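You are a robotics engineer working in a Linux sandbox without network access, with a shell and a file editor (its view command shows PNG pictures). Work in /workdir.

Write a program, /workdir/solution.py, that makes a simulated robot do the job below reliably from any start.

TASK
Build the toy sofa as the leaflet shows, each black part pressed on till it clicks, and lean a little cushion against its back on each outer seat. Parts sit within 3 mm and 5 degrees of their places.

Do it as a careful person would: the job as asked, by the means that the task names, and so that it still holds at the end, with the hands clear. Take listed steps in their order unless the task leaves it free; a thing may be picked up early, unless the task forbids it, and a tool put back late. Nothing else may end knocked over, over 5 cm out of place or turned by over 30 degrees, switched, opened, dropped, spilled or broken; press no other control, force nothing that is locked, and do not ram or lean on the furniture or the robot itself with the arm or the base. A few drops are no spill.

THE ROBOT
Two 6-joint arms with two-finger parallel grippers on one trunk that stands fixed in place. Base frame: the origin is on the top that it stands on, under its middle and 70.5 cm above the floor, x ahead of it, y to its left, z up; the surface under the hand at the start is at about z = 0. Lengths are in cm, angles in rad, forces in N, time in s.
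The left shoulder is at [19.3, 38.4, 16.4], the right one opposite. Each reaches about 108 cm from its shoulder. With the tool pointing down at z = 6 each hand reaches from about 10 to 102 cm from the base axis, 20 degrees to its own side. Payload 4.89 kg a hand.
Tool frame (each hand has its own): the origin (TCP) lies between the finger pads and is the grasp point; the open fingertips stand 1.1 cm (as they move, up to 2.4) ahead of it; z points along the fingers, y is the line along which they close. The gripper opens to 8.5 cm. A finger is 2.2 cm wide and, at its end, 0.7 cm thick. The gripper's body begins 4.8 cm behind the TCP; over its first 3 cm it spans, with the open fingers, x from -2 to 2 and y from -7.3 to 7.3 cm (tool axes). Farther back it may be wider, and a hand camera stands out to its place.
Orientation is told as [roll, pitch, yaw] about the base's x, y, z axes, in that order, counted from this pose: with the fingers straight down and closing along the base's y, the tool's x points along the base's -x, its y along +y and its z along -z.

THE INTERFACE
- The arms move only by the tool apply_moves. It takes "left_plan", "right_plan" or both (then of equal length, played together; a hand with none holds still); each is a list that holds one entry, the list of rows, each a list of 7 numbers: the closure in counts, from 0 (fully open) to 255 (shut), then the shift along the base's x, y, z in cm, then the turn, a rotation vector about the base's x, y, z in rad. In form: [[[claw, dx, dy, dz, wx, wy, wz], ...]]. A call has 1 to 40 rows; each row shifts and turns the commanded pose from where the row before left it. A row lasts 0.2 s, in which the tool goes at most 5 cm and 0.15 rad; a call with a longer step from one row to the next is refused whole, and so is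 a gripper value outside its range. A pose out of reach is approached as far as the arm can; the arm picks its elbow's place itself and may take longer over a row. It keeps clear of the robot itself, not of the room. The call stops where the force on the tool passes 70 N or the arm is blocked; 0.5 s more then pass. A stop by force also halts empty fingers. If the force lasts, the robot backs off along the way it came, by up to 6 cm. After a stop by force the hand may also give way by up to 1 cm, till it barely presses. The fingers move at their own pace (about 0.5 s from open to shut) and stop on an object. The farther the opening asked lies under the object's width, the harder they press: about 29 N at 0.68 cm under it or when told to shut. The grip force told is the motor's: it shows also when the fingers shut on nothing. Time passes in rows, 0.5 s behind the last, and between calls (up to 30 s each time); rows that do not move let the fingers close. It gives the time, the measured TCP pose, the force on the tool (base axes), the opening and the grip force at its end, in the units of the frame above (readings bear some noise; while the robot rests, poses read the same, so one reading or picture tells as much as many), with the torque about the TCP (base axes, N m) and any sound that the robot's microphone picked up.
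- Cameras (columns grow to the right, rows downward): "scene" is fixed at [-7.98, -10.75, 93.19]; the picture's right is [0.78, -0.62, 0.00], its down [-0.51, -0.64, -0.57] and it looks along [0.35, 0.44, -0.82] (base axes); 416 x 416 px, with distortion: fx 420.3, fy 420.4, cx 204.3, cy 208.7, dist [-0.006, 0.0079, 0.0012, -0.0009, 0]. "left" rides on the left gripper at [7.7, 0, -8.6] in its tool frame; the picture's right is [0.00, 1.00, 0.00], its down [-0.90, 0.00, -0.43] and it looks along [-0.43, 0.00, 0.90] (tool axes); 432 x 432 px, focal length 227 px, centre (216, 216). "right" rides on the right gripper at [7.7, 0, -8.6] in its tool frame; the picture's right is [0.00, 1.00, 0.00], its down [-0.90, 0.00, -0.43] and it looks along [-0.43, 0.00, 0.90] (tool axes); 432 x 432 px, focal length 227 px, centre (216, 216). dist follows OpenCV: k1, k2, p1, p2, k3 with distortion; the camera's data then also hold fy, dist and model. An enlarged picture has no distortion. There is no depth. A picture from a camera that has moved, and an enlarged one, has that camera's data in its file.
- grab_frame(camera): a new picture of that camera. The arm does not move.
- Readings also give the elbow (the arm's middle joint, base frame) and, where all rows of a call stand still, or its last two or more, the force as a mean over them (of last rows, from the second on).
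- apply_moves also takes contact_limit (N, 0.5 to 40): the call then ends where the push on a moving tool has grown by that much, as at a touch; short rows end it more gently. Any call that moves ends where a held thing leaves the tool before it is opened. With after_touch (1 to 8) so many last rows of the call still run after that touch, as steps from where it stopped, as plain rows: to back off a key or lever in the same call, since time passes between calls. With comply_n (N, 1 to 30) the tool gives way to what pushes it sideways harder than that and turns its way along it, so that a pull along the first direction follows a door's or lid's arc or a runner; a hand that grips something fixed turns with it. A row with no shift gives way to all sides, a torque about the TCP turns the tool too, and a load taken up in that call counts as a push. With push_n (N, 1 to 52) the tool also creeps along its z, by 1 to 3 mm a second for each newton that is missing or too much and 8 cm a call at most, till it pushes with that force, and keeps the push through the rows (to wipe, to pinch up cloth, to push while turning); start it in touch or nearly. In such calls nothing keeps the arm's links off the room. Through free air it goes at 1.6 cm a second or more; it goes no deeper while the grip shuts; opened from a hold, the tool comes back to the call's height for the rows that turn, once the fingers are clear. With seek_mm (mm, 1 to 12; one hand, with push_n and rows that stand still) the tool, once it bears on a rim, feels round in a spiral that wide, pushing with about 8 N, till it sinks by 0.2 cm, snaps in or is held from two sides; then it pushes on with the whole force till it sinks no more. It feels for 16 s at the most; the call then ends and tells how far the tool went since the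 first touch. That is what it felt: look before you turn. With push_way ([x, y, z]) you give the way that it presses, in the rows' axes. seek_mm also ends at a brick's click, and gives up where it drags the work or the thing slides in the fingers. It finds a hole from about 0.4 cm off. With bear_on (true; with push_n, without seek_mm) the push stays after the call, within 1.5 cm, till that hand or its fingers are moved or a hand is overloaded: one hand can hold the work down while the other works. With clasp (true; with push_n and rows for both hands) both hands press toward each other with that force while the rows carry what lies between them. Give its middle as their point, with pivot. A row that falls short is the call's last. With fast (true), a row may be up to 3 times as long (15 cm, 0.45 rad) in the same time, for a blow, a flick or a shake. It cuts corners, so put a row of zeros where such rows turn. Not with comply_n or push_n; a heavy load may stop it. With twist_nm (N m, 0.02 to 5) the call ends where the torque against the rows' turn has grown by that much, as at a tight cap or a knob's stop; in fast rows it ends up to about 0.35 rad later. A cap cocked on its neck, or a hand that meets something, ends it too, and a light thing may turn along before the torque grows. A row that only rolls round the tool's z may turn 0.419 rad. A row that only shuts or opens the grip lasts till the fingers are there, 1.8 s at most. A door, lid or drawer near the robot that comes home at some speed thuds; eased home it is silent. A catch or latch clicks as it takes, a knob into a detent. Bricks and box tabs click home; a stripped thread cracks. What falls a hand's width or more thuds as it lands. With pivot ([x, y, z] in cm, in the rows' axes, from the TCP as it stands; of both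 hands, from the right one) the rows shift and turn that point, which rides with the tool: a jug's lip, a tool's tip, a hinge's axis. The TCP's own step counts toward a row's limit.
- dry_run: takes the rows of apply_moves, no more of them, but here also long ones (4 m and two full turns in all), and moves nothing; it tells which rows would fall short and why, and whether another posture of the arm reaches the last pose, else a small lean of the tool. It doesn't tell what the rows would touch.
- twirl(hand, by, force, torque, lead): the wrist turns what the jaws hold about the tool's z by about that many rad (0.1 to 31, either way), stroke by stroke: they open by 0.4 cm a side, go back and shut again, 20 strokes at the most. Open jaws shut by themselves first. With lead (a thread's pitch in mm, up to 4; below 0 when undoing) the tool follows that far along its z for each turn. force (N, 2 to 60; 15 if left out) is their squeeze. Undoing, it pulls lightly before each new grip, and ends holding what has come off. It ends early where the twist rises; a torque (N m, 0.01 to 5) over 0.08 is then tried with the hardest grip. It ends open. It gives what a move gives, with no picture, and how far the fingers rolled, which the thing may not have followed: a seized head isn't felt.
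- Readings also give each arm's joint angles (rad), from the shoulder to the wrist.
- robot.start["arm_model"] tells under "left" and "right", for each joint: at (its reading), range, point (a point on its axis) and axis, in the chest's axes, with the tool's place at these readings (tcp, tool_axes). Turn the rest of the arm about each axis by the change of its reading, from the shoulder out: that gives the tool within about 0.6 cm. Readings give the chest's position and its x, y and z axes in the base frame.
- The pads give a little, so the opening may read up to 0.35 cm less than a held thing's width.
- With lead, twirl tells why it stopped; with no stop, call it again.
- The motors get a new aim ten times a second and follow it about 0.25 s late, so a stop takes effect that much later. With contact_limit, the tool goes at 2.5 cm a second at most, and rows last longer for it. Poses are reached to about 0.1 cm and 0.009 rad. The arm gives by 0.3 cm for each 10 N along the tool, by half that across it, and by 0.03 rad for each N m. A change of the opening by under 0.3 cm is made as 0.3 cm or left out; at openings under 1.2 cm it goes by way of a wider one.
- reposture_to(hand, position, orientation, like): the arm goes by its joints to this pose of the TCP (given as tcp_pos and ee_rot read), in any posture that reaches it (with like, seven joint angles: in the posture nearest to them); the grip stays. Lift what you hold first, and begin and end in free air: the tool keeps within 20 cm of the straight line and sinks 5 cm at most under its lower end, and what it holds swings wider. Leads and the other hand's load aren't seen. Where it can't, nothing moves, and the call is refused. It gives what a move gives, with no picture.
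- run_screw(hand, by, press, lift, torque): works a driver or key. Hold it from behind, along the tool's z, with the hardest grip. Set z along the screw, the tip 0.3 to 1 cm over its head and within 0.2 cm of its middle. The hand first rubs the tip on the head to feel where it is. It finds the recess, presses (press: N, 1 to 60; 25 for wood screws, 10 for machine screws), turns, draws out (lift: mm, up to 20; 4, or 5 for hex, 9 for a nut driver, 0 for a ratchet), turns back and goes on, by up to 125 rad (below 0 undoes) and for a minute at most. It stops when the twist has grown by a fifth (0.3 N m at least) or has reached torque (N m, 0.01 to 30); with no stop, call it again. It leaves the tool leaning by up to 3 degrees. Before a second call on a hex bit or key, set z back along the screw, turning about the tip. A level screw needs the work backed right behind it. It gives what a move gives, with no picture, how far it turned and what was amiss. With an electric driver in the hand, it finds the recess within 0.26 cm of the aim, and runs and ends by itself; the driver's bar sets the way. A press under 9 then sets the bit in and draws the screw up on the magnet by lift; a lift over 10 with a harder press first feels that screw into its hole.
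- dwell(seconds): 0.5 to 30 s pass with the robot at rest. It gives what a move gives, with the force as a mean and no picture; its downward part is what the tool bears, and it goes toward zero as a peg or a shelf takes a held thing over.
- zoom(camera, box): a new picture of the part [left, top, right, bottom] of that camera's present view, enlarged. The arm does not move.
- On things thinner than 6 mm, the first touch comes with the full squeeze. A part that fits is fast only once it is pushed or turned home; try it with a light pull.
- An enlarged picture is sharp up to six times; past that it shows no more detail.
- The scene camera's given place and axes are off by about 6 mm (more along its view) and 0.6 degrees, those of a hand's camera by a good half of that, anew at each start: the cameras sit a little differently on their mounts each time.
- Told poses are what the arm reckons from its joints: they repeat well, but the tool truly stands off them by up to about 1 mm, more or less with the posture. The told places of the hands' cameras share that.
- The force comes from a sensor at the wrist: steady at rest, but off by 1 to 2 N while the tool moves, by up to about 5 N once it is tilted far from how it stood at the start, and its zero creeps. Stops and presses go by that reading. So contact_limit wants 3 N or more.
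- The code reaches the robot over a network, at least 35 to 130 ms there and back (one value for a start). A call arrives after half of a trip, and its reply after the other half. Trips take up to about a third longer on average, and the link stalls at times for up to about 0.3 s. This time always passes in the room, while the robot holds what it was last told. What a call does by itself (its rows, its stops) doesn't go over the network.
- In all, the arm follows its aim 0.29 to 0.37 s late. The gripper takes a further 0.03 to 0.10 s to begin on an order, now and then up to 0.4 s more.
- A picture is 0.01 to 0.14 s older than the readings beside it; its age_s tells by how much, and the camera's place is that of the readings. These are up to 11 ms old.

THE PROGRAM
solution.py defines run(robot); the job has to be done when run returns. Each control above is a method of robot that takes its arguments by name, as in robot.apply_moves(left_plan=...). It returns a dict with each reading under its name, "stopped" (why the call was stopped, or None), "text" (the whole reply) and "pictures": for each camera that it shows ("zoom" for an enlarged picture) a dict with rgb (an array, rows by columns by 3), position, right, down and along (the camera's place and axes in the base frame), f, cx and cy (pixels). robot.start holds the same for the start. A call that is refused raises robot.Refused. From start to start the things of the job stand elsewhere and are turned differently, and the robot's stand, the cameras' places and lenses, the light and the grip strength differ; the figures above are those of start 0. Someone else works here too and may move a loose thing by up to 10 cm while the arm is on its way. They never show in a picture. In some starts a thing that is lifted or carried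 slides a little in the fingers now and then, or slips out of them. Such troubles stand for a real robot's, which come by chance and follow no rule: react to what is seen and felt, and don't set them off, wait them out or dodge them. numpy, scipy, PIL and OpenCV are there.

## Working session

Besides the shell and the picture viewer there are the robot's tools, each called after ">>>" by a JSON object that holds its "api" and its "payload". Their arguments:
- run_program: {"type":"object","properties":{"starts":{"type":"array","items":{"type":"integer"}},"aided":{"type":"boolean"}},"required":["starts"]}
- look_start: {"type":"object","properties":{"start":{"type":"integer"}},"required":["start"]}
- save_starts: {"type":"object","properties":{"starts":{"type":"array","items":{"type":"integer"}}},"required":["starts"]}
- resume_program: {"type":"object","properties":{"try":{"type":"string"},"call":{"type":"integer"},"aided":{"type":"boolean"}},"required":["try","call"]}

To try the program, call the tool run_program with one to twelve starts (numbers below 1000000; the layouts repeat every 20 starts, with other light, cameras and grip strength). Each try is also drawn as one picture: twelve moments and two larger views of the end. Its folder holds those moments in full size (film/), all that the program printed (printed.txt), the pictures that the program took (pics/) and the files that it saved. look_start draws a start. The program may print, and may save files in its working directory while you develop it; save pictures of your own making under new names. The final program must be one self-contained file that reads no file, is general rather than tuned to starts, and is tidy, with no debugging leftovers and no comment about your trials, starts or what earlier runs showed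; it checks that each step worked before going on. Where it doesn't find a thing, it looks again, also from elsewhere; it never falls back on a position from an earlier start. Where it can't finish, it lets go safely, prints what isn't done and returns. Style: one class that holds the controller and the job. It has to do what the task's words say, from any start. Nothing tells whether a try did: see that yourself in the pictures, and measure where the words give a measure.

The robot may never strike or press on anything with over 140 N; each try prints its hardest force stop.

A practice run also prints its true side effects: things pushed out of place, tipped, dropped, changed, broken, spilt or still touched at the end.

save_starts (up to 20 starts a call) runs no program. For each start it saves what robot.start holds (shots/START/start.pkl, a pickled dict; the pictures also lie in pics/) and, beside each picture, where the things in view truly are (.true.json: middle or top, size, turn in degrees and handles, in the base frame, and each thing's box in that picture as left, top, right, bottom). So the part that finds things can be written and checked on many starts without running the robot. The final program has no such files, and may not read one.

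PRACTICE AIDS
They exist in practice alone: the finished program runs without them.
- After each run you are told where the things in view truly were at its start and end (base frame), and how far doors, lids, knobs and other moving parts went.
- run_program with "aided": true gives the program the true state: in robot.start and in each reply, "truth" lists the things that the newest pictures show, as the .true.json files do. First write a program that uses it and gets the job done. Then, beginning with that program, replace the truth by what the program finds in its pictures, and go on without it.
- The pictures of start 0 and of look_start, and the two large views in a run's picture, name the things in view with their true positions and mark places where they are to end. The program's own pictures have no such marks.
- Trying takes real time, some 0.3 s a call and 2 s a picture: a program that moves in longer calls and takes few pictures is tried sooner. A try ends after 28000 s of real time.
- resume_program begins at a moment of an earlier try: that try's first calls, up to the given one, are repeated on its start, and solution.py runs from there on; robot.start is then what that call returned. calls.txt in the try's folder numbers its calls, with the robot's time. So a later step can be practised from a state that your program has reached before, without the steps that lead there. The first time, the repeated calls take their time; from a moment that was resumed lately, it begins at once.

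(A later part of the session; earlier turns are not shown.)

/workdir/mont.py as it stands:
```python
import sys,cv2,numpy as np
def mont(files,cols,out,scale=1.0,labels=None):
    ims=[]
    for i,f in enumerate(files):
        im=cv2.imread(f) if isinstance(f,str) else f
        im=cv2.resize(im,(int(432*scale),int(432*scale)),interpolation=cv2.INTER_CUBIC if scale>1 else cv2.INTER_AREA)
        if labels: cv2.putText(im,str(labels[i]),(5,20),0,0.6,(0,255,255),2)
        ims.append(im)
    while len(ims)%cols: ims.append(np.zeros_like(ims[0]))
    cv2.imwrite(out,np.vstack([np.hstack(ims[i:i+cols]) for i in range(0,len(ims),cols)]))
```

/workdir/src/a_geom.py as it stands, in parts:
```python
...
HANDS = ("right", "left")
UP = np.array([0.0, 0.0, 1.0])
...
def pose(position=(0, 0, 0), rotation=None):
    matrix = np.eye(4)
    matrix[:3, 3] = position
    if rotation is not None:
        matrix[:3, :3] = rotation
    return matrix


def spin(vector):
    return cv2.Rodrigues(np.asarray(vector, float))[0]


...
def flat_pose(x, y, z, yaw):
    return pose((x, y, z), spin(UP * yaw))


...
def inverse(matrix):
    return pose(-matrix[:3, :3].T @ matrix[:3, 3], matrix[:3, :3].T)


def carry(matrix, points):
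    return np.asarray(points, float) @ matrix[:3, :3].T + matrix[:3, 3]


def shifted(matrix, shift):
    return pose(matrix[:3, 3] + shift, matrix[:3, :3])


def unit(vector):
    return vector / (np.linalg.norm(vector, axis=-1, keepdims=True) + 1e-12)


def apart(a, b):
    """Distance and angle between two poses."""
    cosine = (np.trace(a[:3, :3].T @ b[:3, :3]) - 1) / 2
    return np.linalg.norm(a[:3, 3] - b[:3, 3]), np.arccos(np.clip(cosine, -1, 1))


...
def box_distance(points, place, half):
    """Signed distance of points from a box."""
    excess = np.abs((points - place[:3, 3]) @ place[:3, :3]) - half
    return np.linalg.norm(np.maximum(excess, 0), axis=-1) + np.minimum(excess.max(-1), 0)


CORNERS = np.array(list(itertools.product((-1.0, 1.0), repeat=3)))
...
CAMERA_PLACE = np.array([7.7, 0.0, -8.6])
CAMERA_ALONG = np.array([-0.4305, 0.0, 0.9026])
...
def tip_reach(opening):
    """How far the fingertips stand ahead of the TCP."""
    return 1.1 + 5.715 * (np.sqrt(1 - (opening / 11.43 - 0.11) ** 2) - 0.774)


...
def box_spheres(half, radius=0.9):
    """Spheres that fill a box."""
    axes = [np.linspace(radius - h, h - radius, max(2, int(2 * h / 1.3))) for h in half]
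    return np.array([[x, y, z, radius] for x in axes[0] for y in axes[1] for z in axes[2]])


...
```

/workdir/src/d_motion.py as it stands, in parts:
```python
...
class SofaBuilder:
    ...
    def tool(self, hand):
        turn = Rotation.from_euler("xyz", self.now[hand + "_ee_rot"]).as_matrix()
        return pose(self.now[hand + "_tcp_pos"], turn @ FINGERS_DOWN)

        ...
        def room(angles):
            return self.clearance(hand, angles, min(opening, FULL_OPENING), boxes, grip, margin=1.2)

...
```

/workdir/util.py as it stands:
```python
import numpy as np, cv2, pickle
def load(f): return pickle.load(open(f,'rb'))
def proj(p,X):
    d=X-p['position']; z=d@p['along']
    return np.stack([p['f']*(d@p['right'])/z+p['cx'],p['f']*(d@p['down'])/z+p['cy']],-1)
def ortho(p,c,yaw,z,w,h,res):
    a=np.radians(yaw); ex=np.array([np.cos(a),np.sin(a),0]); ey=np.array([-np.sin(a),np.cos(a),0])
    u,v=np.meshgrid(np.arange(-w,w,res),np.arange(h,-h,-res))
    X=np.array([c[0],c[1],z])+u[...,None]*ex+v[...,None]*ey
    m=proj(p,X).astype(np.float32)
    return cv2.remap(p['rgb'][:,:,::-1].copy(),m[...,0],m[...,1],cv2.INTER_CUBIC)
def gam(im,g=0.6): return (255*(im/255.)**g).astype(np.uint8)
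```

```bash
cd /workdir && cat > src/b_things.py <<'E'

# ---------------------------------------------------------------- the things of the job


def ring(centre, radius, count=10):
    """Points and tangents of a level circle."""
    angles = np.arange(count) * 2 * np.pi / count
    spokes = np.c_[np.cos(angles), np.sin(angles), 0 * angles]
    return centre + radius * spokes, np.cross(UP, spokes)


def square(centre, half, reach, count=4):
    """Points and tangents along the sides of a level square."""
    spokes = np.repeat(ring(0, 1, 4)[0], count, 0)
    ways = np.cross(UP, spokes)
    return centre + half * spokes + ways * np.tile(np.linspace(-reach, reach, count), 4)[:, None], ways


def joined(lines):
    return [np.vstack(column) for column in zip(*lines)]


def make_kind(name, half, radius, finish, **more):
    """A box with rounded edges; its outline is traced from seeds on the edges and corners of its core."""
    half = np.array(half, float)
    core, spacing = half - radius, max(0.3, half.max() / 20)
    seeds, ways, signs = [], [], []
    for axis, corner in itertools.product(range(3), CORNERS):
        count = int(round(2 * core[axis] / spacing))
        for share in (np.arange(count) + 0.5) / max(count, 1) * 2 - 1:
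            way = np.eye(3)[axis]
            seeds.append(core * (corner * (1 - way) + share * way))
            ways.append(way * corner)
            signs.append(corner * (1 - way))
    count = int(2 * np.pi * radius / spacing) if radius > 0.4 else 0
    for k, corner in itertools.product(range(count), CORNERS):
        height = (2 * k + 1) / count - 1
        seeds.append(core * corner)
        ways.append(np.r_[np.sqrt(1 - height ** 2) * np.array([np.cos(2.4 * k), np.sin(2.4 * k)]), height])
        signs.append(corner)
    plain = dict(solids=[((0, 0, 0), half)], lines=None, seams=None, holes=[])
    return Record(name=name, half=half, radius=radius, finish=finish, seeds=np.array(seeds), ways=np.array(ways),
                  signs=np.array(signs), **{**plain, **more})


def make_tray(name, length, width, height):
    """A tray; its origin lies in the middle of its rim's level."""
    walls = [((s * (length / 2 - 0.25), 0, 0.2 - height / 2), (0.25, width / 2, height / 2)) for s in (-1, 1)]
    walls += [((0, s * (width / 2 - 0.25), 0.2 - height / 2), (length / 2, 0.25, height / 2)) for s in (-1, 1)]
    floor = ((0, 0, 0.2 - height + TRAY_FLOOR / 2), (length / 2, width / 2, TRAY_FLOOR / 2))
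    return make_kind(name, (length / 2, width / 2, 0.2), 0.2, WOOD, solids=walls + [floor], level=height - 0.2)


# How a surface differs from what lies round it: both rows of `cues` weigh the step in log colour across its
# outline, and so does `edge`. Glossy faces mirror the table, and so fade, once seen flatter than `grazing`.
BLACK = Record(cues=np.array([[1.8, 0, 0], [3.2, 0, -3.2]]), edge=np.array([1.0, 0.2, -0.6]), grazing=0.33)
CREAM = Record(cues=np.array([[0, 0, -2.0], [4.0, 0, -4.0]]), edge=np.array([0.4, 0, -1.0]), grazing=0.0)
WOOD = Record(cues=np.array([[-3.5, -1.5, 0], [-3.5, -1.5, 0]]), edge=None, grazing=0.0)

TRAY_FLOOR = 0.5
PLATE_TOP = 0.8     # above the frame's origin; the frame's +y points to the sofa's rear
SEAT_PEGS = [(x, -0.6) for x in (-5.8, 0, 5.8)]
ROUND_PEGS = [(s * x, y) for s in (-1, 1) for x, y in ((9.95, -2.9), (9.95, 0.7), (6.0, 3.5))]

FRAME = make_kind(
    "frame", (11.1, 4.7, PLATE_TOP), 0.3, WOOD, level=1.6,
    solids=[((0, 0, -0.4), (11.1, 4.7, 1.2))] + [((*at, 1.3), (0.6, 0.6, 0.5)) for at in SEAT_PEGS]
    + [((*at, 1.35), (0.38, 0.38, 0.55)) for at in ROUND_PEGS],
    lines=joined([square((*at, 1.78), 0.454, 0.33) for at in SEAT_PEGS]
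                 + [ring((*at, 1.88), 0.25) for at in ROUND_PEGS]))
SEAT = make_kind("seat", (2.8, 2.8, 1.0), 0.5, BLACK, seams=square((0, 0, 1.0), 2.2, 1.8, 6), holes=[(0, 0, 0.6)])
ARM = make_kind("arm", (1.1, 3.3, 2.3), 0.5, BLACK, holes=[(0, -1.8, 0.4), (0, 1.8, 0.4)],
                seams=(np.linspace((0, -2.5, 2.32), (0, 2.5, 2.32), 14), np.tile((0.0, 1, 0), (14, 1))))
BACK = make_kind("back", (11.1, 1.1, 3.3), 0.5, BLACK, holes=[(-6, 0, 0.4), (6, 0, 0.4)],
                 solids=[((0, 0, 0), (11.1, 1.1, 3.3)), ((0, 0, 3.7), (1.7, 0.38, 0.4))])
ROLL = make_kind("head roll", (2.6, 1.1, 1.2), 0.95, BLACK, holes=[(-1.3, 0, 0.4), (1.3, 0, 0.4)])
CUSHION = make_kind("cushion", (2.3, 0.7, 2.2), 0.6, CREAM)
LONG_TRAY = make_tray("tray of seats", 32.0, 15.0, 1.6)
WIDE_TRAY = make_tray("tray of arms", 27.0, 18.0, 1.4)
PARTS = {"seat": (SEAT, 3), "arm": (ARM, 2), "back": (BACK, 1), "head roll": (ROLL, 1), "cushion": (CUSHION, 2)}

# The 24 ways to turn a box onto its own axes.
QUARTER_TURNS = np.round(Rotation.create_group("O").as_matrix())


def make_thing(kind, place, score=1.0):
    """`riders` are the parts that sit on the thing, each with its pose on it."""
    return Record(kind=kind, pose=place, score=score, riders=[], in_tool=None)


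def members(thing):
    return [(thing.kind, np.eye(4))] + [(rider.kind, seat) for rider, seat in thing.riders]


def boxes_of(thing):
    return [(thing.pose @ seat @ pose(middle), np.array(half))
            for kind, seat in members(thing) for middle, half in kind.solids]


def height_of(kind, rotation):
    """How far the middle of a part lies above its lowest point."""
    return np.abs(rotation[2]) @ (kind.half - kind.radius) + kind.radius


def resting(kind, axis):
    """A part on the table with the given axis upright, or a frame or tray as it stands."""
    if kind.finish is WOOD:
        return pose(UP * kind.level)
    rotation = np.roll(np.eye(3), 2 - axis, 0)
    return pose(UP * (kind.half[axis] + TRAY_FLOOR / 2), rotation)
E
cat > src/c_vision.py <<'E'

# ---------------------------------------------------------------- pictures

SPHERE_POINTS = 1.06 * unit(np.array([p for p in itertools.product((-1.0, 0, 1), repeat=3) if any(p)]))


def camera_at(tool):
    """Where a hand's camera would be with the tool at this pose."""
    axes = np.stack([[0, 1, 0], np.cross(CAMERA_ALONG, [0, 1, 0]), CAMERA_ALONG], 1)
    return Record(pose=tool @ pose(CAMERA_PLACE, axes), f=227.0, centre=np.array([215.5, 215.5]))


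def project(view, points):
    local = (points - view.pose[:3, 3]) @ view.pose[:3, :3]
    return local[..., :2] / np.maximum(local[..., 2:], 0.3) * view.f + view.centre


def remount(view, mount):
    """Corrects the camera's told pose by its error on the mount: a shift and a turn in the tool's axes."""
    axes = view.tool[:3, :3]
    view.pose = pose(view.told[:3, 3] + axes @ mount[:3], spin(axes @ mount[3:]) @ view.told[:3, :3])


def make_view(data, hand, tool, opening, mount, spheres):
    """A picture in log colours, blanked where the fingers or the given spheres of the robot are in the way."""
    image = np.log(cv2.GaussianBlur(data["rgb"].astype(np.float32), (0, 0), 0.8) + 6)
    view = Record(hand=hand, tool=tool, f=data["f"], centre=np.array([data["cx"], data["cy"]]) - 0.5,
                  told=pose(data["position"], np.stack([data["right"], data["down"], data["along"]], 1)))
    remount(view, mount)
    y, tip = opening / 2, tip_reach(opening)
    blocks = [((0, s * (y + 0.4), tip - 1.9), (1.25, 0.55, 2.05)) for s in (-1, 1)]
    blocks += [((0, s * (y + 2.2), tip - 6.0), (1.75, 2.6, 2.7)) for s in (-1, 1)] + [((0, 0, -7), (3.6, 7.3, 1.0))]
    shapes = [carry(tool, middle + CORNERS * half) for middle, half in blocks]
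    hidden = np.zeros(image.shape[:2], np.uint8)
    for points in shapes + [ball[:3] + ball[3] * SPHERE_POINTS for ball in spheres]:
        points = points[(points - view.pose[:3, 3]) @ view.pose[:3, 2] > 0.5]
        if len(points) > 2:
            cv2.fillConvexPoly(hidden, cv2.convexHull(project(view, points).clip(-2e4, 2e4).astype(np.int32)), 1)
    image[hidden > 0] = np.nan
    view.image = image
    shown = image[::6, ::6][hidden[::6, ::6] == 0].reshape(-1, 3)
    warmth = shown[:, 0] - shown[:, 2]
    view.table = np.median(shown[warmth >= np.median(warmth)], 0) if len(shown) else np.zeros(3)
    return view


def colours(view, points):
    """Log colours at points; NaN where they are not in sight."""
    pixels = project(view, points).astype(np.float32)
    flat = pixels.reshape(len(pixels), -1, 2)
    found = [cv2.remap(view.image, flat[k:k + 30000], None, cv2.INTER_LINEAR, borderValue=(np.nan,) * 3)
             for k in range(0, len(flat), 30000)]
    return np.vstack(found).reshape(*pixels.shape[:-1], 3)


def outline(kind, place, eye):
    """Points of a thing's outline as seen from the eye, and for each the way outward across the line of sight."""
    toward = unit(carry(inverse(place), eye) - kind.seeds)
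    across = toward - (toward * kind.ways).sum(1, keepdims=True) * kind.ways
    share = kind.finish.grazing / (np.linalg.norm(across, axis=1, keepdims=True) + 1e-9)
    across = unit(across)
    normals = share * across + np.sqrt(np.maximum(1 - share ** 2, 0)) * np.cross(kind.ways, across)
    seen = (share[:, 0] < 1) & (normals * kind.signs >= 0).all(1)
    on_corner = kind.signs.all(1, keepdims=True)
    outward = np.where(on_corner, normals - kind.finish.grazing * toward, np.cross(kind.ways, toward))
    return carry(place, (kind.seeds + kind.radius * normals)[seen]), unit(outward[seen]) @ place[:3, :3].T


def in_line_with(eye, points, bodies):
    """Which lines of sight through the points pass through one of the bodies, (kind, pose) each."""
    hit = np.zeros(len(points), bool)
    for kind, place in bodies:
        origin, rays = carry(inverse(place), eye), (points - eye) @ place[:3, :3] + 1e-9
        near, far = (-kind.half - origin) / rays, (kind.half - origin) / rays
        hit |= np.minimum(near, far).max(1) < np.maximum(near, far).min(1)
    return hit


def bodies_of(things):
    return [(kind, thing.pose @ seat) for thing in things for kind, seat in members(thing) if kind.finish is not WOOD]


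def visible_edges(thing, place, eye, others=(), details=False):
    """For each member of a thing at this place: its finish, and the edges that no other part hides or adjoins."""
    bodies = [(kind, place @ seat) for kind, seat in members(thing)]
    edges = []
    for body in bodies:
        kind, at = body
        points, outward = outline(kind, at, eye)
        if details and kind.lines is not None:
            marks = carry(at, kind.lines[0])
            points = np.vstack([points, marks])
            outward = np.vstack([outward, unit(np.cross(kind.lines[1] @ at[:3, :3].T, eye - marks))])
        rest = [other for other in bodies if other is not body and other[0].finish is not WOOD] + list(others)
        clear = ~(in_line_with(eye, points + 0.2 * outward, rest) | in_line_with(eye, points - 0.2 * outward, rest))
        if clear.any():
            edges.append((kind.finish, points[clear], outward[clear]))
    return edges


# ---------------------------------------------------------------- finding things

def contrast(finish, step):
    """From about -0.3 to 1: how much a step in colour, outward, looks like the outline of this finish."""
    cues = step @ finish.cues.T.astype(np.float32)
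    return np.clip(np.minimum(cues[..., 0], cues[..., 1]), -0.3, 1)


def sweep(thing, views, spots, yaws, probe=0.35, others=()):
    """Tries a thing's outline at the spots (x, y), turned by the yaws; gives the best (score, pose) of each tile."""
    found = []
    tiles = np.floor(spots / 9) @ [1, 1000]
    for tile in np.unique(tiles):
        here = spots[tiles == tile]
        middle = np.r_[here.mean(0), 0]
        shifts = (np.c_[here, np.zeros(len(here))] - middle).astype(np.float32)[:, None]
        around = middle + thing.pose[2, 3] * UP + ring(0, thing.kind.half.max())[0]
        sight = [np.isfinite(colours(view, around)[:, 0]).mean() * unit(view.pose[:3, 3] - middle)[2] ** 2
                 for view in views]
        chosen = [views[k] for k in np.argsort(sight)[::-1][:3] if sight[k] > 0.1]
        best = (0.0, None)
        for yaw in yaws if chosen else ():
            place = flat_pose(*middle, yaw) @ pose(thing.pose[2, 3] * UP, thing.pose[:3, :3])
            total, count, most = np.zeros(len(here)), np.zeros(len(here)), 1
            for view in chosen:
                edges = visible_edges(thing, place, view.pose[:3, 3], others)
                most = max(most, sum(len(points[::2]) for _, points, _ in edges))
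                for finish, points, outward in edges:
                    outer, inner = (colours(view, (points + s * outward)[::2].astype(np.float32) + shifts)
                                    for s in (probe, -probe))
                    values = contrast(finish, outer - inner)
                    total += np.nansum(values, 1)
                    count += np.isfinite(values).sum(1)
            scores = total / np.maximum(count, 0.8 * most)
            if scores.max() > best[0]:
                best = (scores.max(), shifted(place, shifts[scores.argmax(), 0]))
        if best[1] is not None:
            found.append(best)
    return sorted(found, key=lambda entry: -entry[0])


def grid(low, high, step):
    return np.stack(np.meshgrid(*(np.arange(a, b, step) for a, b in zip(low, high))), -1).reshape(-1, 2)


def looks_like(finish, views, points):
    """Which points have the colour of this finish in all views that show them, and show in one at least."""
    values = np.array([contrast(finish, view.table - colours(view, points)) for view in views])
    return np.isfinite(values).any(0) & ~(values < (0.4 if finish is BLACK else 0.12)).any(0)


def find_parts(views, low, high, kinds, others=()):
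    """Candidates for loose parts in the area from low to high, the best first. kinds: (kind, upright axes)."""
    found = []
    for kind, axes in kinds:
        for axis in axes:
            thing = make_thing(kind, resting(kind, axis))
            length, width = sorted(np.delete(kind.half, axis))[::-1]
            spots = grid(low, high, 0.3)
            for offset in np.vstack([[0, 0, 0], ring(0, max(width - 0.9, 0.1), 6)[0]]):
                level = min(thing.pose[2, 3] + kind.half[axis] - 0.6, 3.5)
                if len(spots):
                    spots = spots[looks_like(kind.finish, views, np.c_[spots, np.full(len(spots), level)] + offset)]
            yaws = np.arange(0, np.pi / 2 if length == width else np.pi, min(0.5 / length, 0.2))
            found += [make_thing(kind, place, score) for score, place in sweep(thing, views, spots, yaws, others=others)]
    return sorted(found, key=lambda thing: -thing.score)


def overlap(a, b):
    """Whether two parts would fill the same room."""
    return any(box_distance(carry(p.pose, box_spheres(p.kind.half, 0.6)[:, :3]), q.pose, q.kind.half).min() < 0
               for p, q in ((a, b), (b, a)))


# ---------------------------------------------------------------- measuring things

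def find_edges(view, finish, points, outward, reach):
    """For each point the offset of the likeliest edge within reach, and a weight that is 0 where there is none."""
    eye = view.pose[:3, 3]
    pixel = np.linalg.norm(points - eye, axis=1).mean() / view.f
    step = max(pixel / 2, reach / 30)
    offsets = np.arange(-np.ceil(reach / step) - 3, np.ceil(reach / step) + 4) * step
    along = unit(np.cross(outward, eye - points))[:, None] * max(pixel, 0.04 if finish is WOOD else 0.08)
    lines = points[:, None] + offsets[:, None] * outward[:, None]
    profile = sum(colours(view, lines + k * along) for k in (-1, 0, 1)) / 3
    rise = profile[:, 4:] - profile[:, :-4]
    slope = np.linalg.norm(rise, axis=2) if finish.edge is None else rise @ finish.edge
    shown = np.isfinite(slope[:, slope.shape[1] // 2])
    slope = np.nan_to_num(slope)
    before, peak, after, offsets = slope[:, :-2], slope[:, 1:-1], slope[:, 2:], offsets[3:-3]
    merit = peak * (peak >= before) * (peak > after) * np.exp(-(offsets / (reach + step)) ** 2)
    row, best = np.arange(len(points)), merit.argmax(1)
    before, peak, after = before[row, best], peak[row, best], after[row, best]
    fine = np.clip(0.5 * (after - before) / np.maximum(2 * peak - before - after, 1e-6), -0.5, 0.5)
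    weight = np.clip(peak / 0.12, 0, 1) * (merit.max(1) > 0.025) * min(1.0, 0.035 / pixel)
    return offsets[best] + step * fine, weight * shown, shown, pixel


def fit(thing, views, slack, others=(), reach=0.6, axes=None, mount=None):
    """Fits a thing's edges to the views, and a given camera mount with it.

    slack says how far the pose may be off: three shifts and three turns along `axes` (the base's if None).
    Gives the pose, the share of the edges in sight that agree with it, and how uncertain its six values are.
    """
    place, axes = thing.pose, np.eye(3) if axes is None else axes
    stiffness = 1 / np.r_[slack, [0.4] * 3 + [0.012] * 3 if mount is not None else [1e-6] * 6] ** 2
    moved = np.r_[np.zeros(6), np.zeros(6) if mount is None else mount]
    for span in (reach, reach * 0.6, reach * 0.35, 0.15, 0.12):
        rows, misses, weights, limits, in_sight = [np.zeros((0, 12))], [[]], [[]], [[]], 0
        for view in views:
            eye, tool_axes = view.pose[:3, 3], view.tool[:3, :3]
            for finish, points, outward in visible_edges(thing, place, eye, others, details=True):
                miss, weight, shown, pixel = find_edges(view, finish, points, outward, span)
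                rows.append(np.hstack([outward @ axes, np.cross(points - place[:3, 3], outward) @ axes,
                                       -outward @ tool_axes, -np.cross(points - eye, outward) @ tool_axes]))
                misses.append(miss)
                weights.append(weight)
                limits.append(np.full(len(miss), max(span / 4, pixel * 0.6)))
                in_sight += shown.sum()
        rows, misses, weights, limits = np.vstack(rows), np.hstack(misses), np.hstack(weights), np.hstack(limits)
        change = np.zeros(12)
        for _ in range(6):
            trust = weights / (1 + ((misses - rows @ change) / limits) ** 2) / (3 * limits) ** 2
            information = rows.T @ (rows * trust[:, None]) + np.diag(stiffness)
            change = np.linalg.solve(information, rows.T @ (trust * misses) - stiffness * moved)
        moved += change
        place = pose(place[:3, 3] + axes @ change[:3], spin(axes @ change[3:6]) @ place[:3, :3])
        if mount is not None:
            mount[:] = moved[6:]
            for view in views:
                remount(view, mount)
    agreeing = ((np.abs(misses - rows @ change) < 2.5 * limits) & (weights > 0)).sum()
    return Record(pose=place, share=agreeing / max(in_sight, 25), doubt=np.sqrt(np.diag(np.linalg.inv(information)))[:6])
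E
cat > dev.py <<'E'
import pickle,time,sys
for f in ('a_geom','b_things','c_vision'): exec(compile(open(f'src/{f}.py').read(),f,'exec'))
np.set_printoptions(precision=2,suppress=True,linewidth=170)
from mont import mont
from util import gam
KIND={'seat':SEAT,'arm':ARM,'back':BACK,'roll':ROLL,'cushion':CUSHION,'frame':FRAME,'seats':LONG_TRAY,'arms':WIDE_TRAY}
def true_thing(t):
    k=KIND.get(t['name'].split()[-1])
    if k is None or 'centre' not in t: return None
    c=np.array(t['centre'],float); y=np.radians(t['yaw'])
    if k is FRAME: P=flat_pose(c[0],c[1],1.6,y)
    elif k is LONG_TRAY: P=flat_pose(c[0],c[1],1.4,y+np.pi/2)
    elif k is WIDE_TRAY: P=flat_pose(c[0],c[1],1.2,y)
    elif k is BACK: P=flat_pose(c[0],c[1],c[2]-.4,y)
    elif k is ARM and t['tilt']>45: P=flat_pose(*c,y)@pose((0,0,0),spin([0,np.pi/2,0]))
    else: P=flat_pose(*c,y)
    return make_thing(k,P)
def load(n,mounts=None):
    d=pickle.load(open(f'data/{n}.pkl','rb')); V=[]
    for s in d['shots']:
        v=make_view(s['data'],s['hand'],s['tool'],s['width'],np.zeros(6) if mounts is None else mounts[s['hand']],s['spheres']); v.tag=s['tag']; v.rgb=s['data']['rgb']; V.append(v)
    return V,[x for x in map(true_thing,d['truth']) if x is not None]
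def draw(v,things,scale=1,others=()):
    im=gam(v.rgb[:,:,::-1].copy(),.65); im[np.isnan(v.image[...,0])]//=2
    im=cv2.resize(im,None,fx=scale,fy=scale,interpolation=cv2.INTER_CUBIC)
    for t in things:
        for _,P,_ in visible_edges(t,t.pose,v.pose[:3,3],others,True):
            for u in project(v,P):
                if np.abs(u).max()<2000: cv2.circle(im,tuple(np.round((u+.5)*scale-.5).astype(int).tolist()),1 if scale>1 or v.f>300 else 0,(0,0,255),-1)
    return im
def yaw_err(a,b):
    R=a[:3,:3].T@b[:3,:3]; return min(apart(pose((0,0,0),R@Q),np.eye(4))[1] for Q in QUARTER_TURNS)
E
cat > t1.py <<'E'
exec(open('dev.py').read())
for n in map(int,sys.argv[1:]):
    V,T=load(n); S=[v for v in V if v.tag=='survey']; t0=time.time()
    F=find_parts(S,(-8,-38),(54,92),[(SEAT,[2]),(ARM,[0,2]),(BACK,[2]),(ROLL,[2]),(CUSHION,[2])]); keep=[]
    for f in F:
        if f.score>.3 and not any(overlap(f,k) for k in keep): keep.append(f)
    out=[];miss=[]
    for t in T:
        if t.kind.finish is WOOD: continue
        m=[k for k in keep if k.kind is t.kind and apart(k.pose,t.pose)[0]<1.5]
        if m: out.append('%s %.2f'%(t.kind.name[:2],m[0].score)); keep.remove(m[0]) if False else setattr(m[0],'ok',1)
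        else: miss.append((t.kind.name,t.pose[:2,3].tolist()))
    print(n,'%.0fs'%(time.time()-t0),*sorted(out),'MISS' if miss else '',miss or '','FP',[(k.kind.name[:2],k.pose[:2,3].round().tolist(),round(float(k.score),2)) for k in keep if not hasattr(k,'ok')][:5])
E
python3 t1.py 0 1 2 3
```

```text
0 12s ar 0.51 ar 0.62 cu 0.69 cu 0.78 he 0.66 se 0.50 se 0.53 se 0.60 MISS [('back', [33.0, 62.5])] FP [('cu', [30.0, -19.0], 0.59), ('se', [28.0, -7.0], 0.56), ('cu', [2.0, 27.0], 0.53), ('he', [47.0, 68.0], 0.51), ('he', [53.0, 81.0], 0.5)]
1 10s ar 0.54 cu 0.82 he 0.38 se 0.39 MISS [('cushion', [42.5, -25.9]), ('seat', [27.1, -20.8]), ('seat', [35.8, -23.6]), ('arm', [20.8, 20.3]), ('back', [29.3, 28.9])] FP [('cu', [3.0, 27.0], 0.68), ('he', [47.0, 39.0], 0.63), ('ar', [49.0, 45.0], 0.56), ('cu', [50.0, -28.0], 0.49), ('he', [27.0, -19.0], 0.45)]
2 12s ar 0.47 ar 0.67 ba 0.77 cu 0.53 cu 0.81 he 0.63 se 0.56 se 0.63 MISS [('seat', [35.8, -23.6])] FP [('cu', [2.0, 27.0], 0.69), ('ar', [47.0, 40.0], 0.51), ('ar', [47.0, 46.0], 0.48), ('cu', [50.0, -25.0], 0.46), ('he', [37.0, -24.0], 0.41)]
3 13s ar 0.62 ba 0.59 cu 0.76 he 0.55 se 0.32 se 0.56 MISS [('cushion', [43.3, -25.4]), ('seat', [37.3, -24.9]), ('arm', [4.7, 12.5])] FP [('cu', [2.0, 27.0], 0.68), ('ar', [49.0, 45.0], 0.56), ('he', [47.0, 40.0], 0.52), ('cu', [44.0, -27.0], 0.51), ('ar', [6.0, 13.0], 0.49)]
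```

```bash
cd /workdir && cat > t2.py <<'E'
exec(open('dev.py').read())
# calibrate each hand on the frame (all views that show it), store mounts
M={}
for n in range(20):
    V,T=load(n); fr=[t for t in T if t.kind is FRAME][0]; M[n]={}; s=''
    for h in HANDS:
        vs=[v for v in V if v.hand==h and np.isfinite(colours(v,carry(fr.pose,CORNERS*FRAME.half))[:,0]).mean()>.4]
        m=np.zeros(6); t0=time.time()
        if vs:
            r=fit(fr,vs,[.05,.05,.02,.002,.002,.02],reach=.8,mount=m)
            s+=f' {h[0]} {len(vs)} sh {r.share:.2f} d {(r.pose-fr.pose)[:3,3]} m {m[:3]} {np.degrees(m[3:])}'
        M[n][h]=m
    print(n,s)
pickle.dump(M,open('data/mounts.pkl','wb'))
E
python3 t2.py
```

```text
0  r 4 sh 0.88 d [0.03 0.02 0.  ] m [-0.27  0.21  0.2 ] [ 0.1  -0.24 -0.1 ] l 4 sh 0.95 d [-0.01 -0.    0.  ] m [-0.31 -0.16  0.47] [ 0.19 -0.49 -0.09]
1  r 6 sh 0.93 d [-0.03  0.08 -0.  ] m [-0.17 -0.02 -0.12] [ 0.06  0.12 -0.26] l 2 sh 0.64 d [-0. -0. -0.] m [-0.13  0.01 -0.04] [ 0.03 -0.36 -0.13]
2  r 6 sh 0.96 d [-0.03 -0.01  0.  ] m [-0.46 -0.22  0.21] [-0.29 -0.23  0.03] l 2 sh 0.85 d [-0. -0.  0.] m [-0.04  0.05  0.11] [-0.4  -0.01 -0.17]
3  r 6 sh 0.94 d [ 0.05 -0.02  0.  ] m [ 0.08 -0.03  0.45] [-0.14 -0.01  0.28] l 3 sh 0.65 d [-0.  0. -0.] m [ 0.14 -0.   -0.05] [ 0.02  0.36 -0.01]
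4  r 6 sh 0.91 d [0.05 0.03 0.  ] m [-0.34  0.01  0.49] [-0.15 -0.58 -0.27] l 2 sh 0.85 d [-0. -0.  0.] m [-0.04  0.04  0.02] [-0.16 -0.06 -0.11]
5  r 6 sh 0.93 d [ 0.06 -0.09  0.  ] m [-0.07 -0.13  0.06] [-0.11 -0.13  0.11] l 4 sh 0.95 d [ 0. -0. -0.] m [-0.09 -0.18 -0.05] [-0.05 -0.15  0.4 ]
6  r 6 sh 0.94 d [ 0.04  0.   -0.  ] m [ 0.42 -0.27 -0.65] [-0.34  0.02  0.2 ] l 2 sh 0.80 d [ 0. -0.  0.] m [0.04 0.05 0.02] [-0.2   0.14 -0.12]
7  r 2 sh 0.78 d [ 0. -0.  0.] m [0.07 0.06 0.12] [ 0.17  0.25 -0.2 ] l 6 sh 0.86 d [ 0.   -0.07  0.  ] m [ 0.16 -0.02  0.73] [-0.1  -0.07  0.16]
8  r 6 sh 0.91 d [-0.04  0.06  0.  ] m [-0.04 -0.09  0.04] [-0.01 -0.14  0.3 ] l 2 sh 0.77 d [-0. -0.  0.] m [-0.02  0.03  0.13] [-0.33  0.07 -0.13]
9  r 6 sh 0.93 d [-0.03 -0.07  0.  ] m [ 0.35  0.06 -0.06] [-0.06 -0.35 -0.01] l 3 sh 0.87 d [-0.01 -0.    0.  ] m [-0.24 -0.18  0.34] [-0.1  -0.43 -0.28]
10  r 6 sh 0.93 d [ 0.07 -0.11 -0.  ] m [-0.12 -0.14 -0.06] [-0.52  0.45 -0.07] l 2 sh 0.81 d [-0. -0.  0.] m [-0.12  0.02  0.13] [-0.32 -0.19 -0.24]
11  r 6 sh 0.92 d [-0.03 -0.01 -0.  ] m [ 0.23 -0.5  -0.13] [ 0.01 -0.08 -0.04] l 2 sh 0.84 d [ 0. -0.  0.] m [0.04 0.01 0.2 ] [-0.45  0.22  0.08]
12  r 5 sh 0.93 d [-0.03  0.03  0.  ] m [-0.08 -0.26  0.29] [-0.08  0.02  0.32] l 4 sh 0.91 d [-0.   -0.01 -0.  ] m [-0.04  0.02 -0.  ] [ 0.06 -0.09 -0.41]
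13  r 6 sh 0.89 d [-0.06 -0.09 -0.  ] m [ 0.45 -0.   -0.46] [-0.01  0.05  0.13] l 2 sh 0.85 d [ 0. -0.  0.] m [0.05 0.01 0.14] [-0.32  0.23  0.06]
14  r 2 sh 0.87 d [-0.  0.  0.] m [-0.12 -0.02  0.1 ] [ 0.27 -0.2   0.22] l 6 sh 0.88 d [-0.02 -0.01  0.  ] m [0.03 0.07 1.  ] [-0.08 -0.1   0.18]
15  r 6 sh 0.92 d [-0.1  -0.05  0.  ] m [0.03 0.09 0.97] [-0.27 -0.04 -0.02] l 2 sh 0.84 d [ 0.  0. -0.] m [ 0.02 -0.09 -0.02] [0.21 0.06 0.01]
16  r 6 sh 0.90 d [ 0.01 -0.04 -0.  ] m [ 0.22  0.1  -0.03] [-0.4  -0.12 -0.2 ] l 2 sh 0.59 d [-0.  0.  0.] m [-0.11 -0.01  0.02] [-0.   -0.32 -0.09]
17  r 2 sh 0.84 d [0. 0. 0.] m [ 0.08 -0.07  0.03] [ 0.21  0.19 -0.09] l 7 sh 0.92 d [0.03 0.07 0.  ] m [-0.44 -0.2   0.77] [0.07 0.3  0.02]
18  r 6 sh 0.94 d [-0.02  0.06 -0.  ] m [ 0.07 -0.31 -0.24] [ 0.17  0.02 -0.1 ] l 2 sh 0.86 d [ 0. -0.  0.] m [0.01 0.01 0.15] [-0.37  0.09  0.03]
19  r 6 sh 0.93 d [0.02 0.09 0.  ] m [ 0.07 -0.12  0.24] [ 0.03 -0.01  0.29] l 2 sh 0.87 d [-0. -0. -0.] m [-0.04  0.04 -0.03] [-0.07 -0.13 -0.09]
```

```bash
cd /workdir && cat > t3.py <<'E'
exec(open('dev.py').read())
M=pickle.load(open('data/mounts.pkl','rb')); R={}; ims=[]
for n in range(20):
    V,T=load(n,M[n])
    for t in T:
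        vs=[v for v in V if v.tag!='survey' and np.linalg.norm(np.array(v.tag[1])[:2]-t.pose[:2,3])<.5 and abs(project(v,t.pose[:3,3])-216).max()<120]
        if not vs or t.kind is FRAME or 'tray' in t.kind.name: continue
        oth=bodies_of([o for o in T if o is not t]); P0=t.pose
        r=fit(t,vs,[1,1,.02,.01,.01,.2],oth,reach=.7); t.pose=r.pose
        # each view alone, for the signed misses
        ms=[]
        for v in vs:
            r1=fit(t,[v],[1,1,.02,.01,.01,.2],oth,reach=.5)
            for fin,P,G in visible_edges(t,r1.pose,v.pose[:3,3],oth):
                miss,w,sh,_=find_edges(v,fin,P,G,.25); ms.append((np.median(miss[w>0]) if (w>0).any() else 0,r1.share))
        good=(vs[0].hand=='right')==(n not in(7,14,17))
        key=t.kind.name+('L' if abs(P0[2,2])<.5 else '')
        R.setdefault(key,[]).append([np.linalg.norm((r.pose-P0)[:2,3]) if good else np.nan,np.degrees(yaw_err(r.pose,P0)),r.share,*np.mean(ms,0)])
        if n in map(int,sys.argv[1:]): ims.append(draw(vs[0],[t],1,oth))
for k in R: print(k,len(R[k]),'pos,yaw,share,miss,share1');print(np.nanpercentile(R[k],[0,10,50,90,100],axis=0).T)
mont(ims,6,'v/a.png',.6)
E
python3 t3.py 2 7
```

```text
cushion 40 pos,yaw,share,miss,share1
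[[ 0.03  0.05  0.11  0.25  0.36]
 [ 0.4   1.11  8.42  9.95 10.43]
 [ 0.33  0.47  0.58  0.66  0.72]
 [-0.04 -0.02 -0.    0.    0.01]
 [ 0.55  0.6   0.64  0.72  0.76]]
seat 60 pos,yaw,share,miss,share1
[[ 0.01  0.05  0.11  0.17  0.21]
 [ 0.04  0.1   0.26  0.61  1.31]
 [ 0.48  0.58  0.8   0.95  0.99]
 [-0.03 -0.02 -0.01  0.    0.07]
 [ 0.57  0.83  0.97  0.99  1.  ]]
armL 32 pos,yaw,share,miss,share1
[[ 0.01  0.01  0.1   0.12  0.13]
 [ 0.13  0.19  2.39 14.92 19.93]
 [ 0.35  0.46  0.67  0.86  0.99]
 [-0.07 -0.03 -0.01  0.02  0.04]
 [ 0.54  0.62  0.9   0.99  1.  ]]
back 20 pos,yaw,share,miss,share1
[[ 0.08  0.09  0.09  0.1   0.1 ]
 [ 0.02  0.04  0.16  0.77  1.13]
 [ 0.38  0.5   0.64  0.98  1.  ]
 [-0.05 -0.04 -0.02 -0.    0.02]
 [ 0.79  0.91  0.96  0.99  1.  ]]
head roll 20 pos,yaw,share,miss,share1
[[ 0.02  0.03  0.06  0.1   0.11]
 [ 0.01  0.11  0.51  1.81  4.85]
 [ 0.51  0.57  0.7   0.92  0.93]
 [-0.02 -0.01 -0.    0.02  0.04]
 [ 0.69  0.82  0.93  0.99  0.99]]
arm 8 pos,yaw,share,miss,share1
[[ 0.02  0.03  0.04  0.09  0.11]
 [ 0.1   0.17  0.47  2.37  6.28]
 [ 0.36  0.52  0.69  0.83  0.87]
 [-0.03 -0.03 -0.01  0.    0.  ]
 [ 0.64  0.67  0.87  0.96  0.97]]
```

View /workdir/v/a.png

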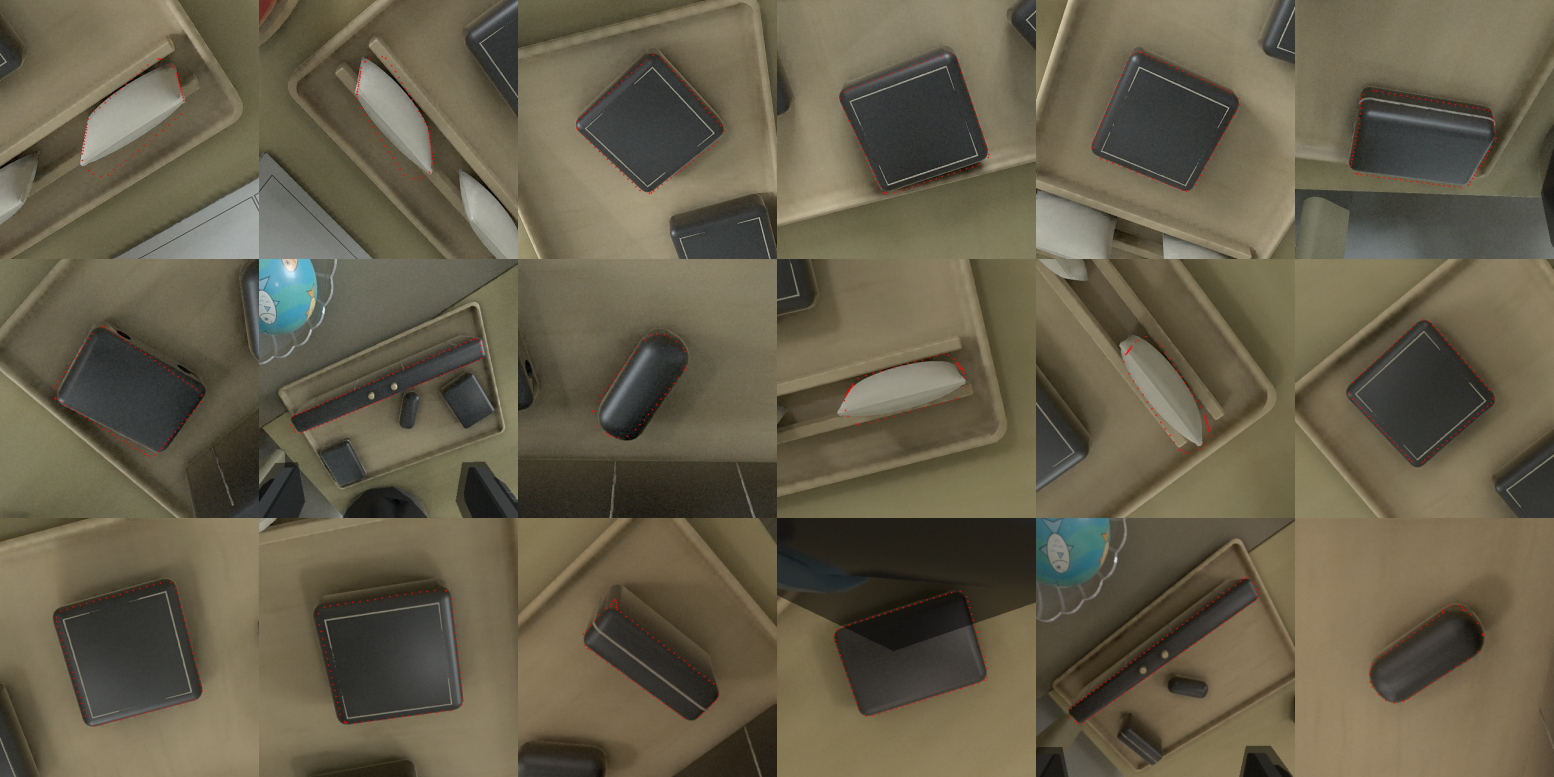

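```bash
cd /workdir && python3 - <<'E'
import re
s=open('src/b_things.py').read()
s=s.replace("plain = dict(solids=[((0, 0, 0), half)], lines=None, seams=None, holes=[])","plain = dict(solids=[((0, 0, 0), half)], skin=None, lines=None, seams=None, holes=[])")
s=s.replace('''def make_tray(''','''def pillow(half, power=2.0, swell=0.5):
    """Points on a cushion that is thickest in its middle and thins out to its seams."""
    u, v, side = np.array(list(itertools.product(*[np.sin(np.linspace(-1, 1, 11) * np.pi / 2)] * 2, (-1, 1)))).T
    return np.c_[u, side * ((1 - np.abs(u) ** power) * (1 - np.abs(v) ** power)) ** swell, v] * half


def make_tray(''')
s=s.replace('CUSHION = make_kind("cushion", (2.3, 0.7, 2.2), 0.6, CREAM)','CUSHION = make_kind("cushion", (2.3, 0.75, 2.3), 0.5, CREAM, skin=pillow((2.3, 0.75, 2.3)))')
open('src/b_things.py','w').write(s)
s=open('src/c_vision.py').read()
s=s.replace('''def outline(kind, place, eye):
    """Points of a thing's outline as seen from the eye, and for each the way outward across the line of sight."""
''','''def skin_outline(skin, eye, count=44):
    rays, sight = skin - eye, unit(skin.mean(0) - eye)
    across = unit(np.cross(sight, np.eye(3)[np.abs(sight).argmin()]))
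    flat = rays @ np.c_[across, np.cross(sight, across)] / (rays @ sight)[:, None]
    order = cv2.convexHull(flat.astype(np.float32), returnPoints=False)[:, 0]
    order = np.r_[order, order[0]]
    lengths = np.r_[0, np.cumsum(np.linalg.norm(np.diff(flat[order], axis=0), axis=1))]
    stations = (np.arange(count) + 0.5) / count * lengths[-1]
    points = np.stack([np.interp(stations, lengths, skin[order, k]) for k in range(3)], 1)
    ways = np.diff(skin[order], axis=0)[np.searchsorted(lengths, stations) - 1]
    return points, unit(np.cross(ways, points - eye))


def outline(kind, place, eye):
    """Points of a thing's outline as seen from the eye, and for each the way outward across the line of sight."""
    if kind.skin is not None:
        return skin_outline(carry(place, kind.skin), eye)
''')
open('src/c_vision.py','w').write(s)
E
cat > t4.py <<'E'
exec(open('dev.py').read())
M=pickle.load(open('data/mounts.pkl','rb')); C=[]
for n in (0,1,2,3,4,5,6,9,12,13):
    V,T=load(n,M[n])
    for t in T:
        if t.kind is CUSHION: C.append((t,[v for v in V if v.tag!='survey' and np.linalg.norm(np.array(v.tag[1])[:2]-t.pose[:2,3])<.5]))
P,G=skin_outline(carry(C[0][0].pose,CUSHION.skin),C[0][1][0].pose[:3,3]); print(((P-C[0][0].pose[:3,3])*G).sum(1).min())
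def ev(half,p,q):
    CUSHION.skin=pillow(half,p,q); o=[]
    for t,vs in C:
        r=fit(t,vs,[1,1,.1,.1,.1,.2],reach=.6); o.append([r.share,np.degrees(yaw_err(r.pose,t.pose)),np.linalg.norm((r.pose-t.pose)[:2,3]),r.pose[2,3]])
    print(half,p,q,np.mean(o,0),np.max(o,0))
for half,p,q in [((2.3,.75,2.3),2,.5),((2.3,.75,2.3),2,.7),((2.3,.75,2.3),2,1),((2.3,.75,2.3),3,.7),((2.3,.75,2.3),4,1),((2.3,.75,2.3),2,.35),((2.2,.75,2.2),2,.5),((2.2,.75,2.2),3,.7),((2.25,.75,2.25),2,.5),((2.15,.75,2.15),2,.5)]: ev(half,p,q)
CUSHION.skin=pillow((2.25,.75,2.25),2,.5); ims=[]
for t,vs in C[::4]:
    t.pose=fit(t,vs,[1,1,.1,.1,.1,.2],reach=.6).pose
    ims+=[draw(v,[t])[70:362,70:362] for v in vs]
mont(ims,5,'v/a.png',.7)
E
python3 t4.py
```

```text
1.013536054383855
(2.3, 0.75, 2.3) 2 0.5 [0.9  1.2  0.1  2.77] [1.   2.27 0.18 2.83]
(2.3, 0.75, 2.3) 2 0.7 [0.82 3.01 0.15 2.83] [0.95 4.74 0.31 2.9 ]
(2.3, 0.75, 2.3) 2 1 [0.71 3.73 0.19 2.83] [0.85 6.26 0.45 2.9 ]
(2.3, 0.75, 2.3) 3 0.7 [0.96 0.58 0.09 2.74] [1.   1.66 0.17 2.81]
(2.3, 0.75, 2.3) 4 1 [0.95 0.81 0.09 2.75] [1.   1.98 0.16 2.84]
(2.3, 0.75, 2.3) 2 0.35 [0.84 1.29 0.1  2.75] [0.95 2.51 0.19 2.81]
(2.2, 0.75, 2.2) 2 0.5 [0.84 2.37 0.12 2.81] [0.91 3.1  0.24 2.89]
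(2.2, 0.75, 2.2) 3 0.7 [0.82 2.07 0.1  2.78] [0.91 2.84 0.19 2.83]
(2.25, 0.75, 2.25) 2 0.5 [0.89 1.85 0.1  2.8 ] [0.99 3.4  0.2  2.87]
(2.15, 0.75, 2.15) 2 0.5 [0.78 3.31 0.13 2.81] [0.92 4.24 0.26 2.89]
```

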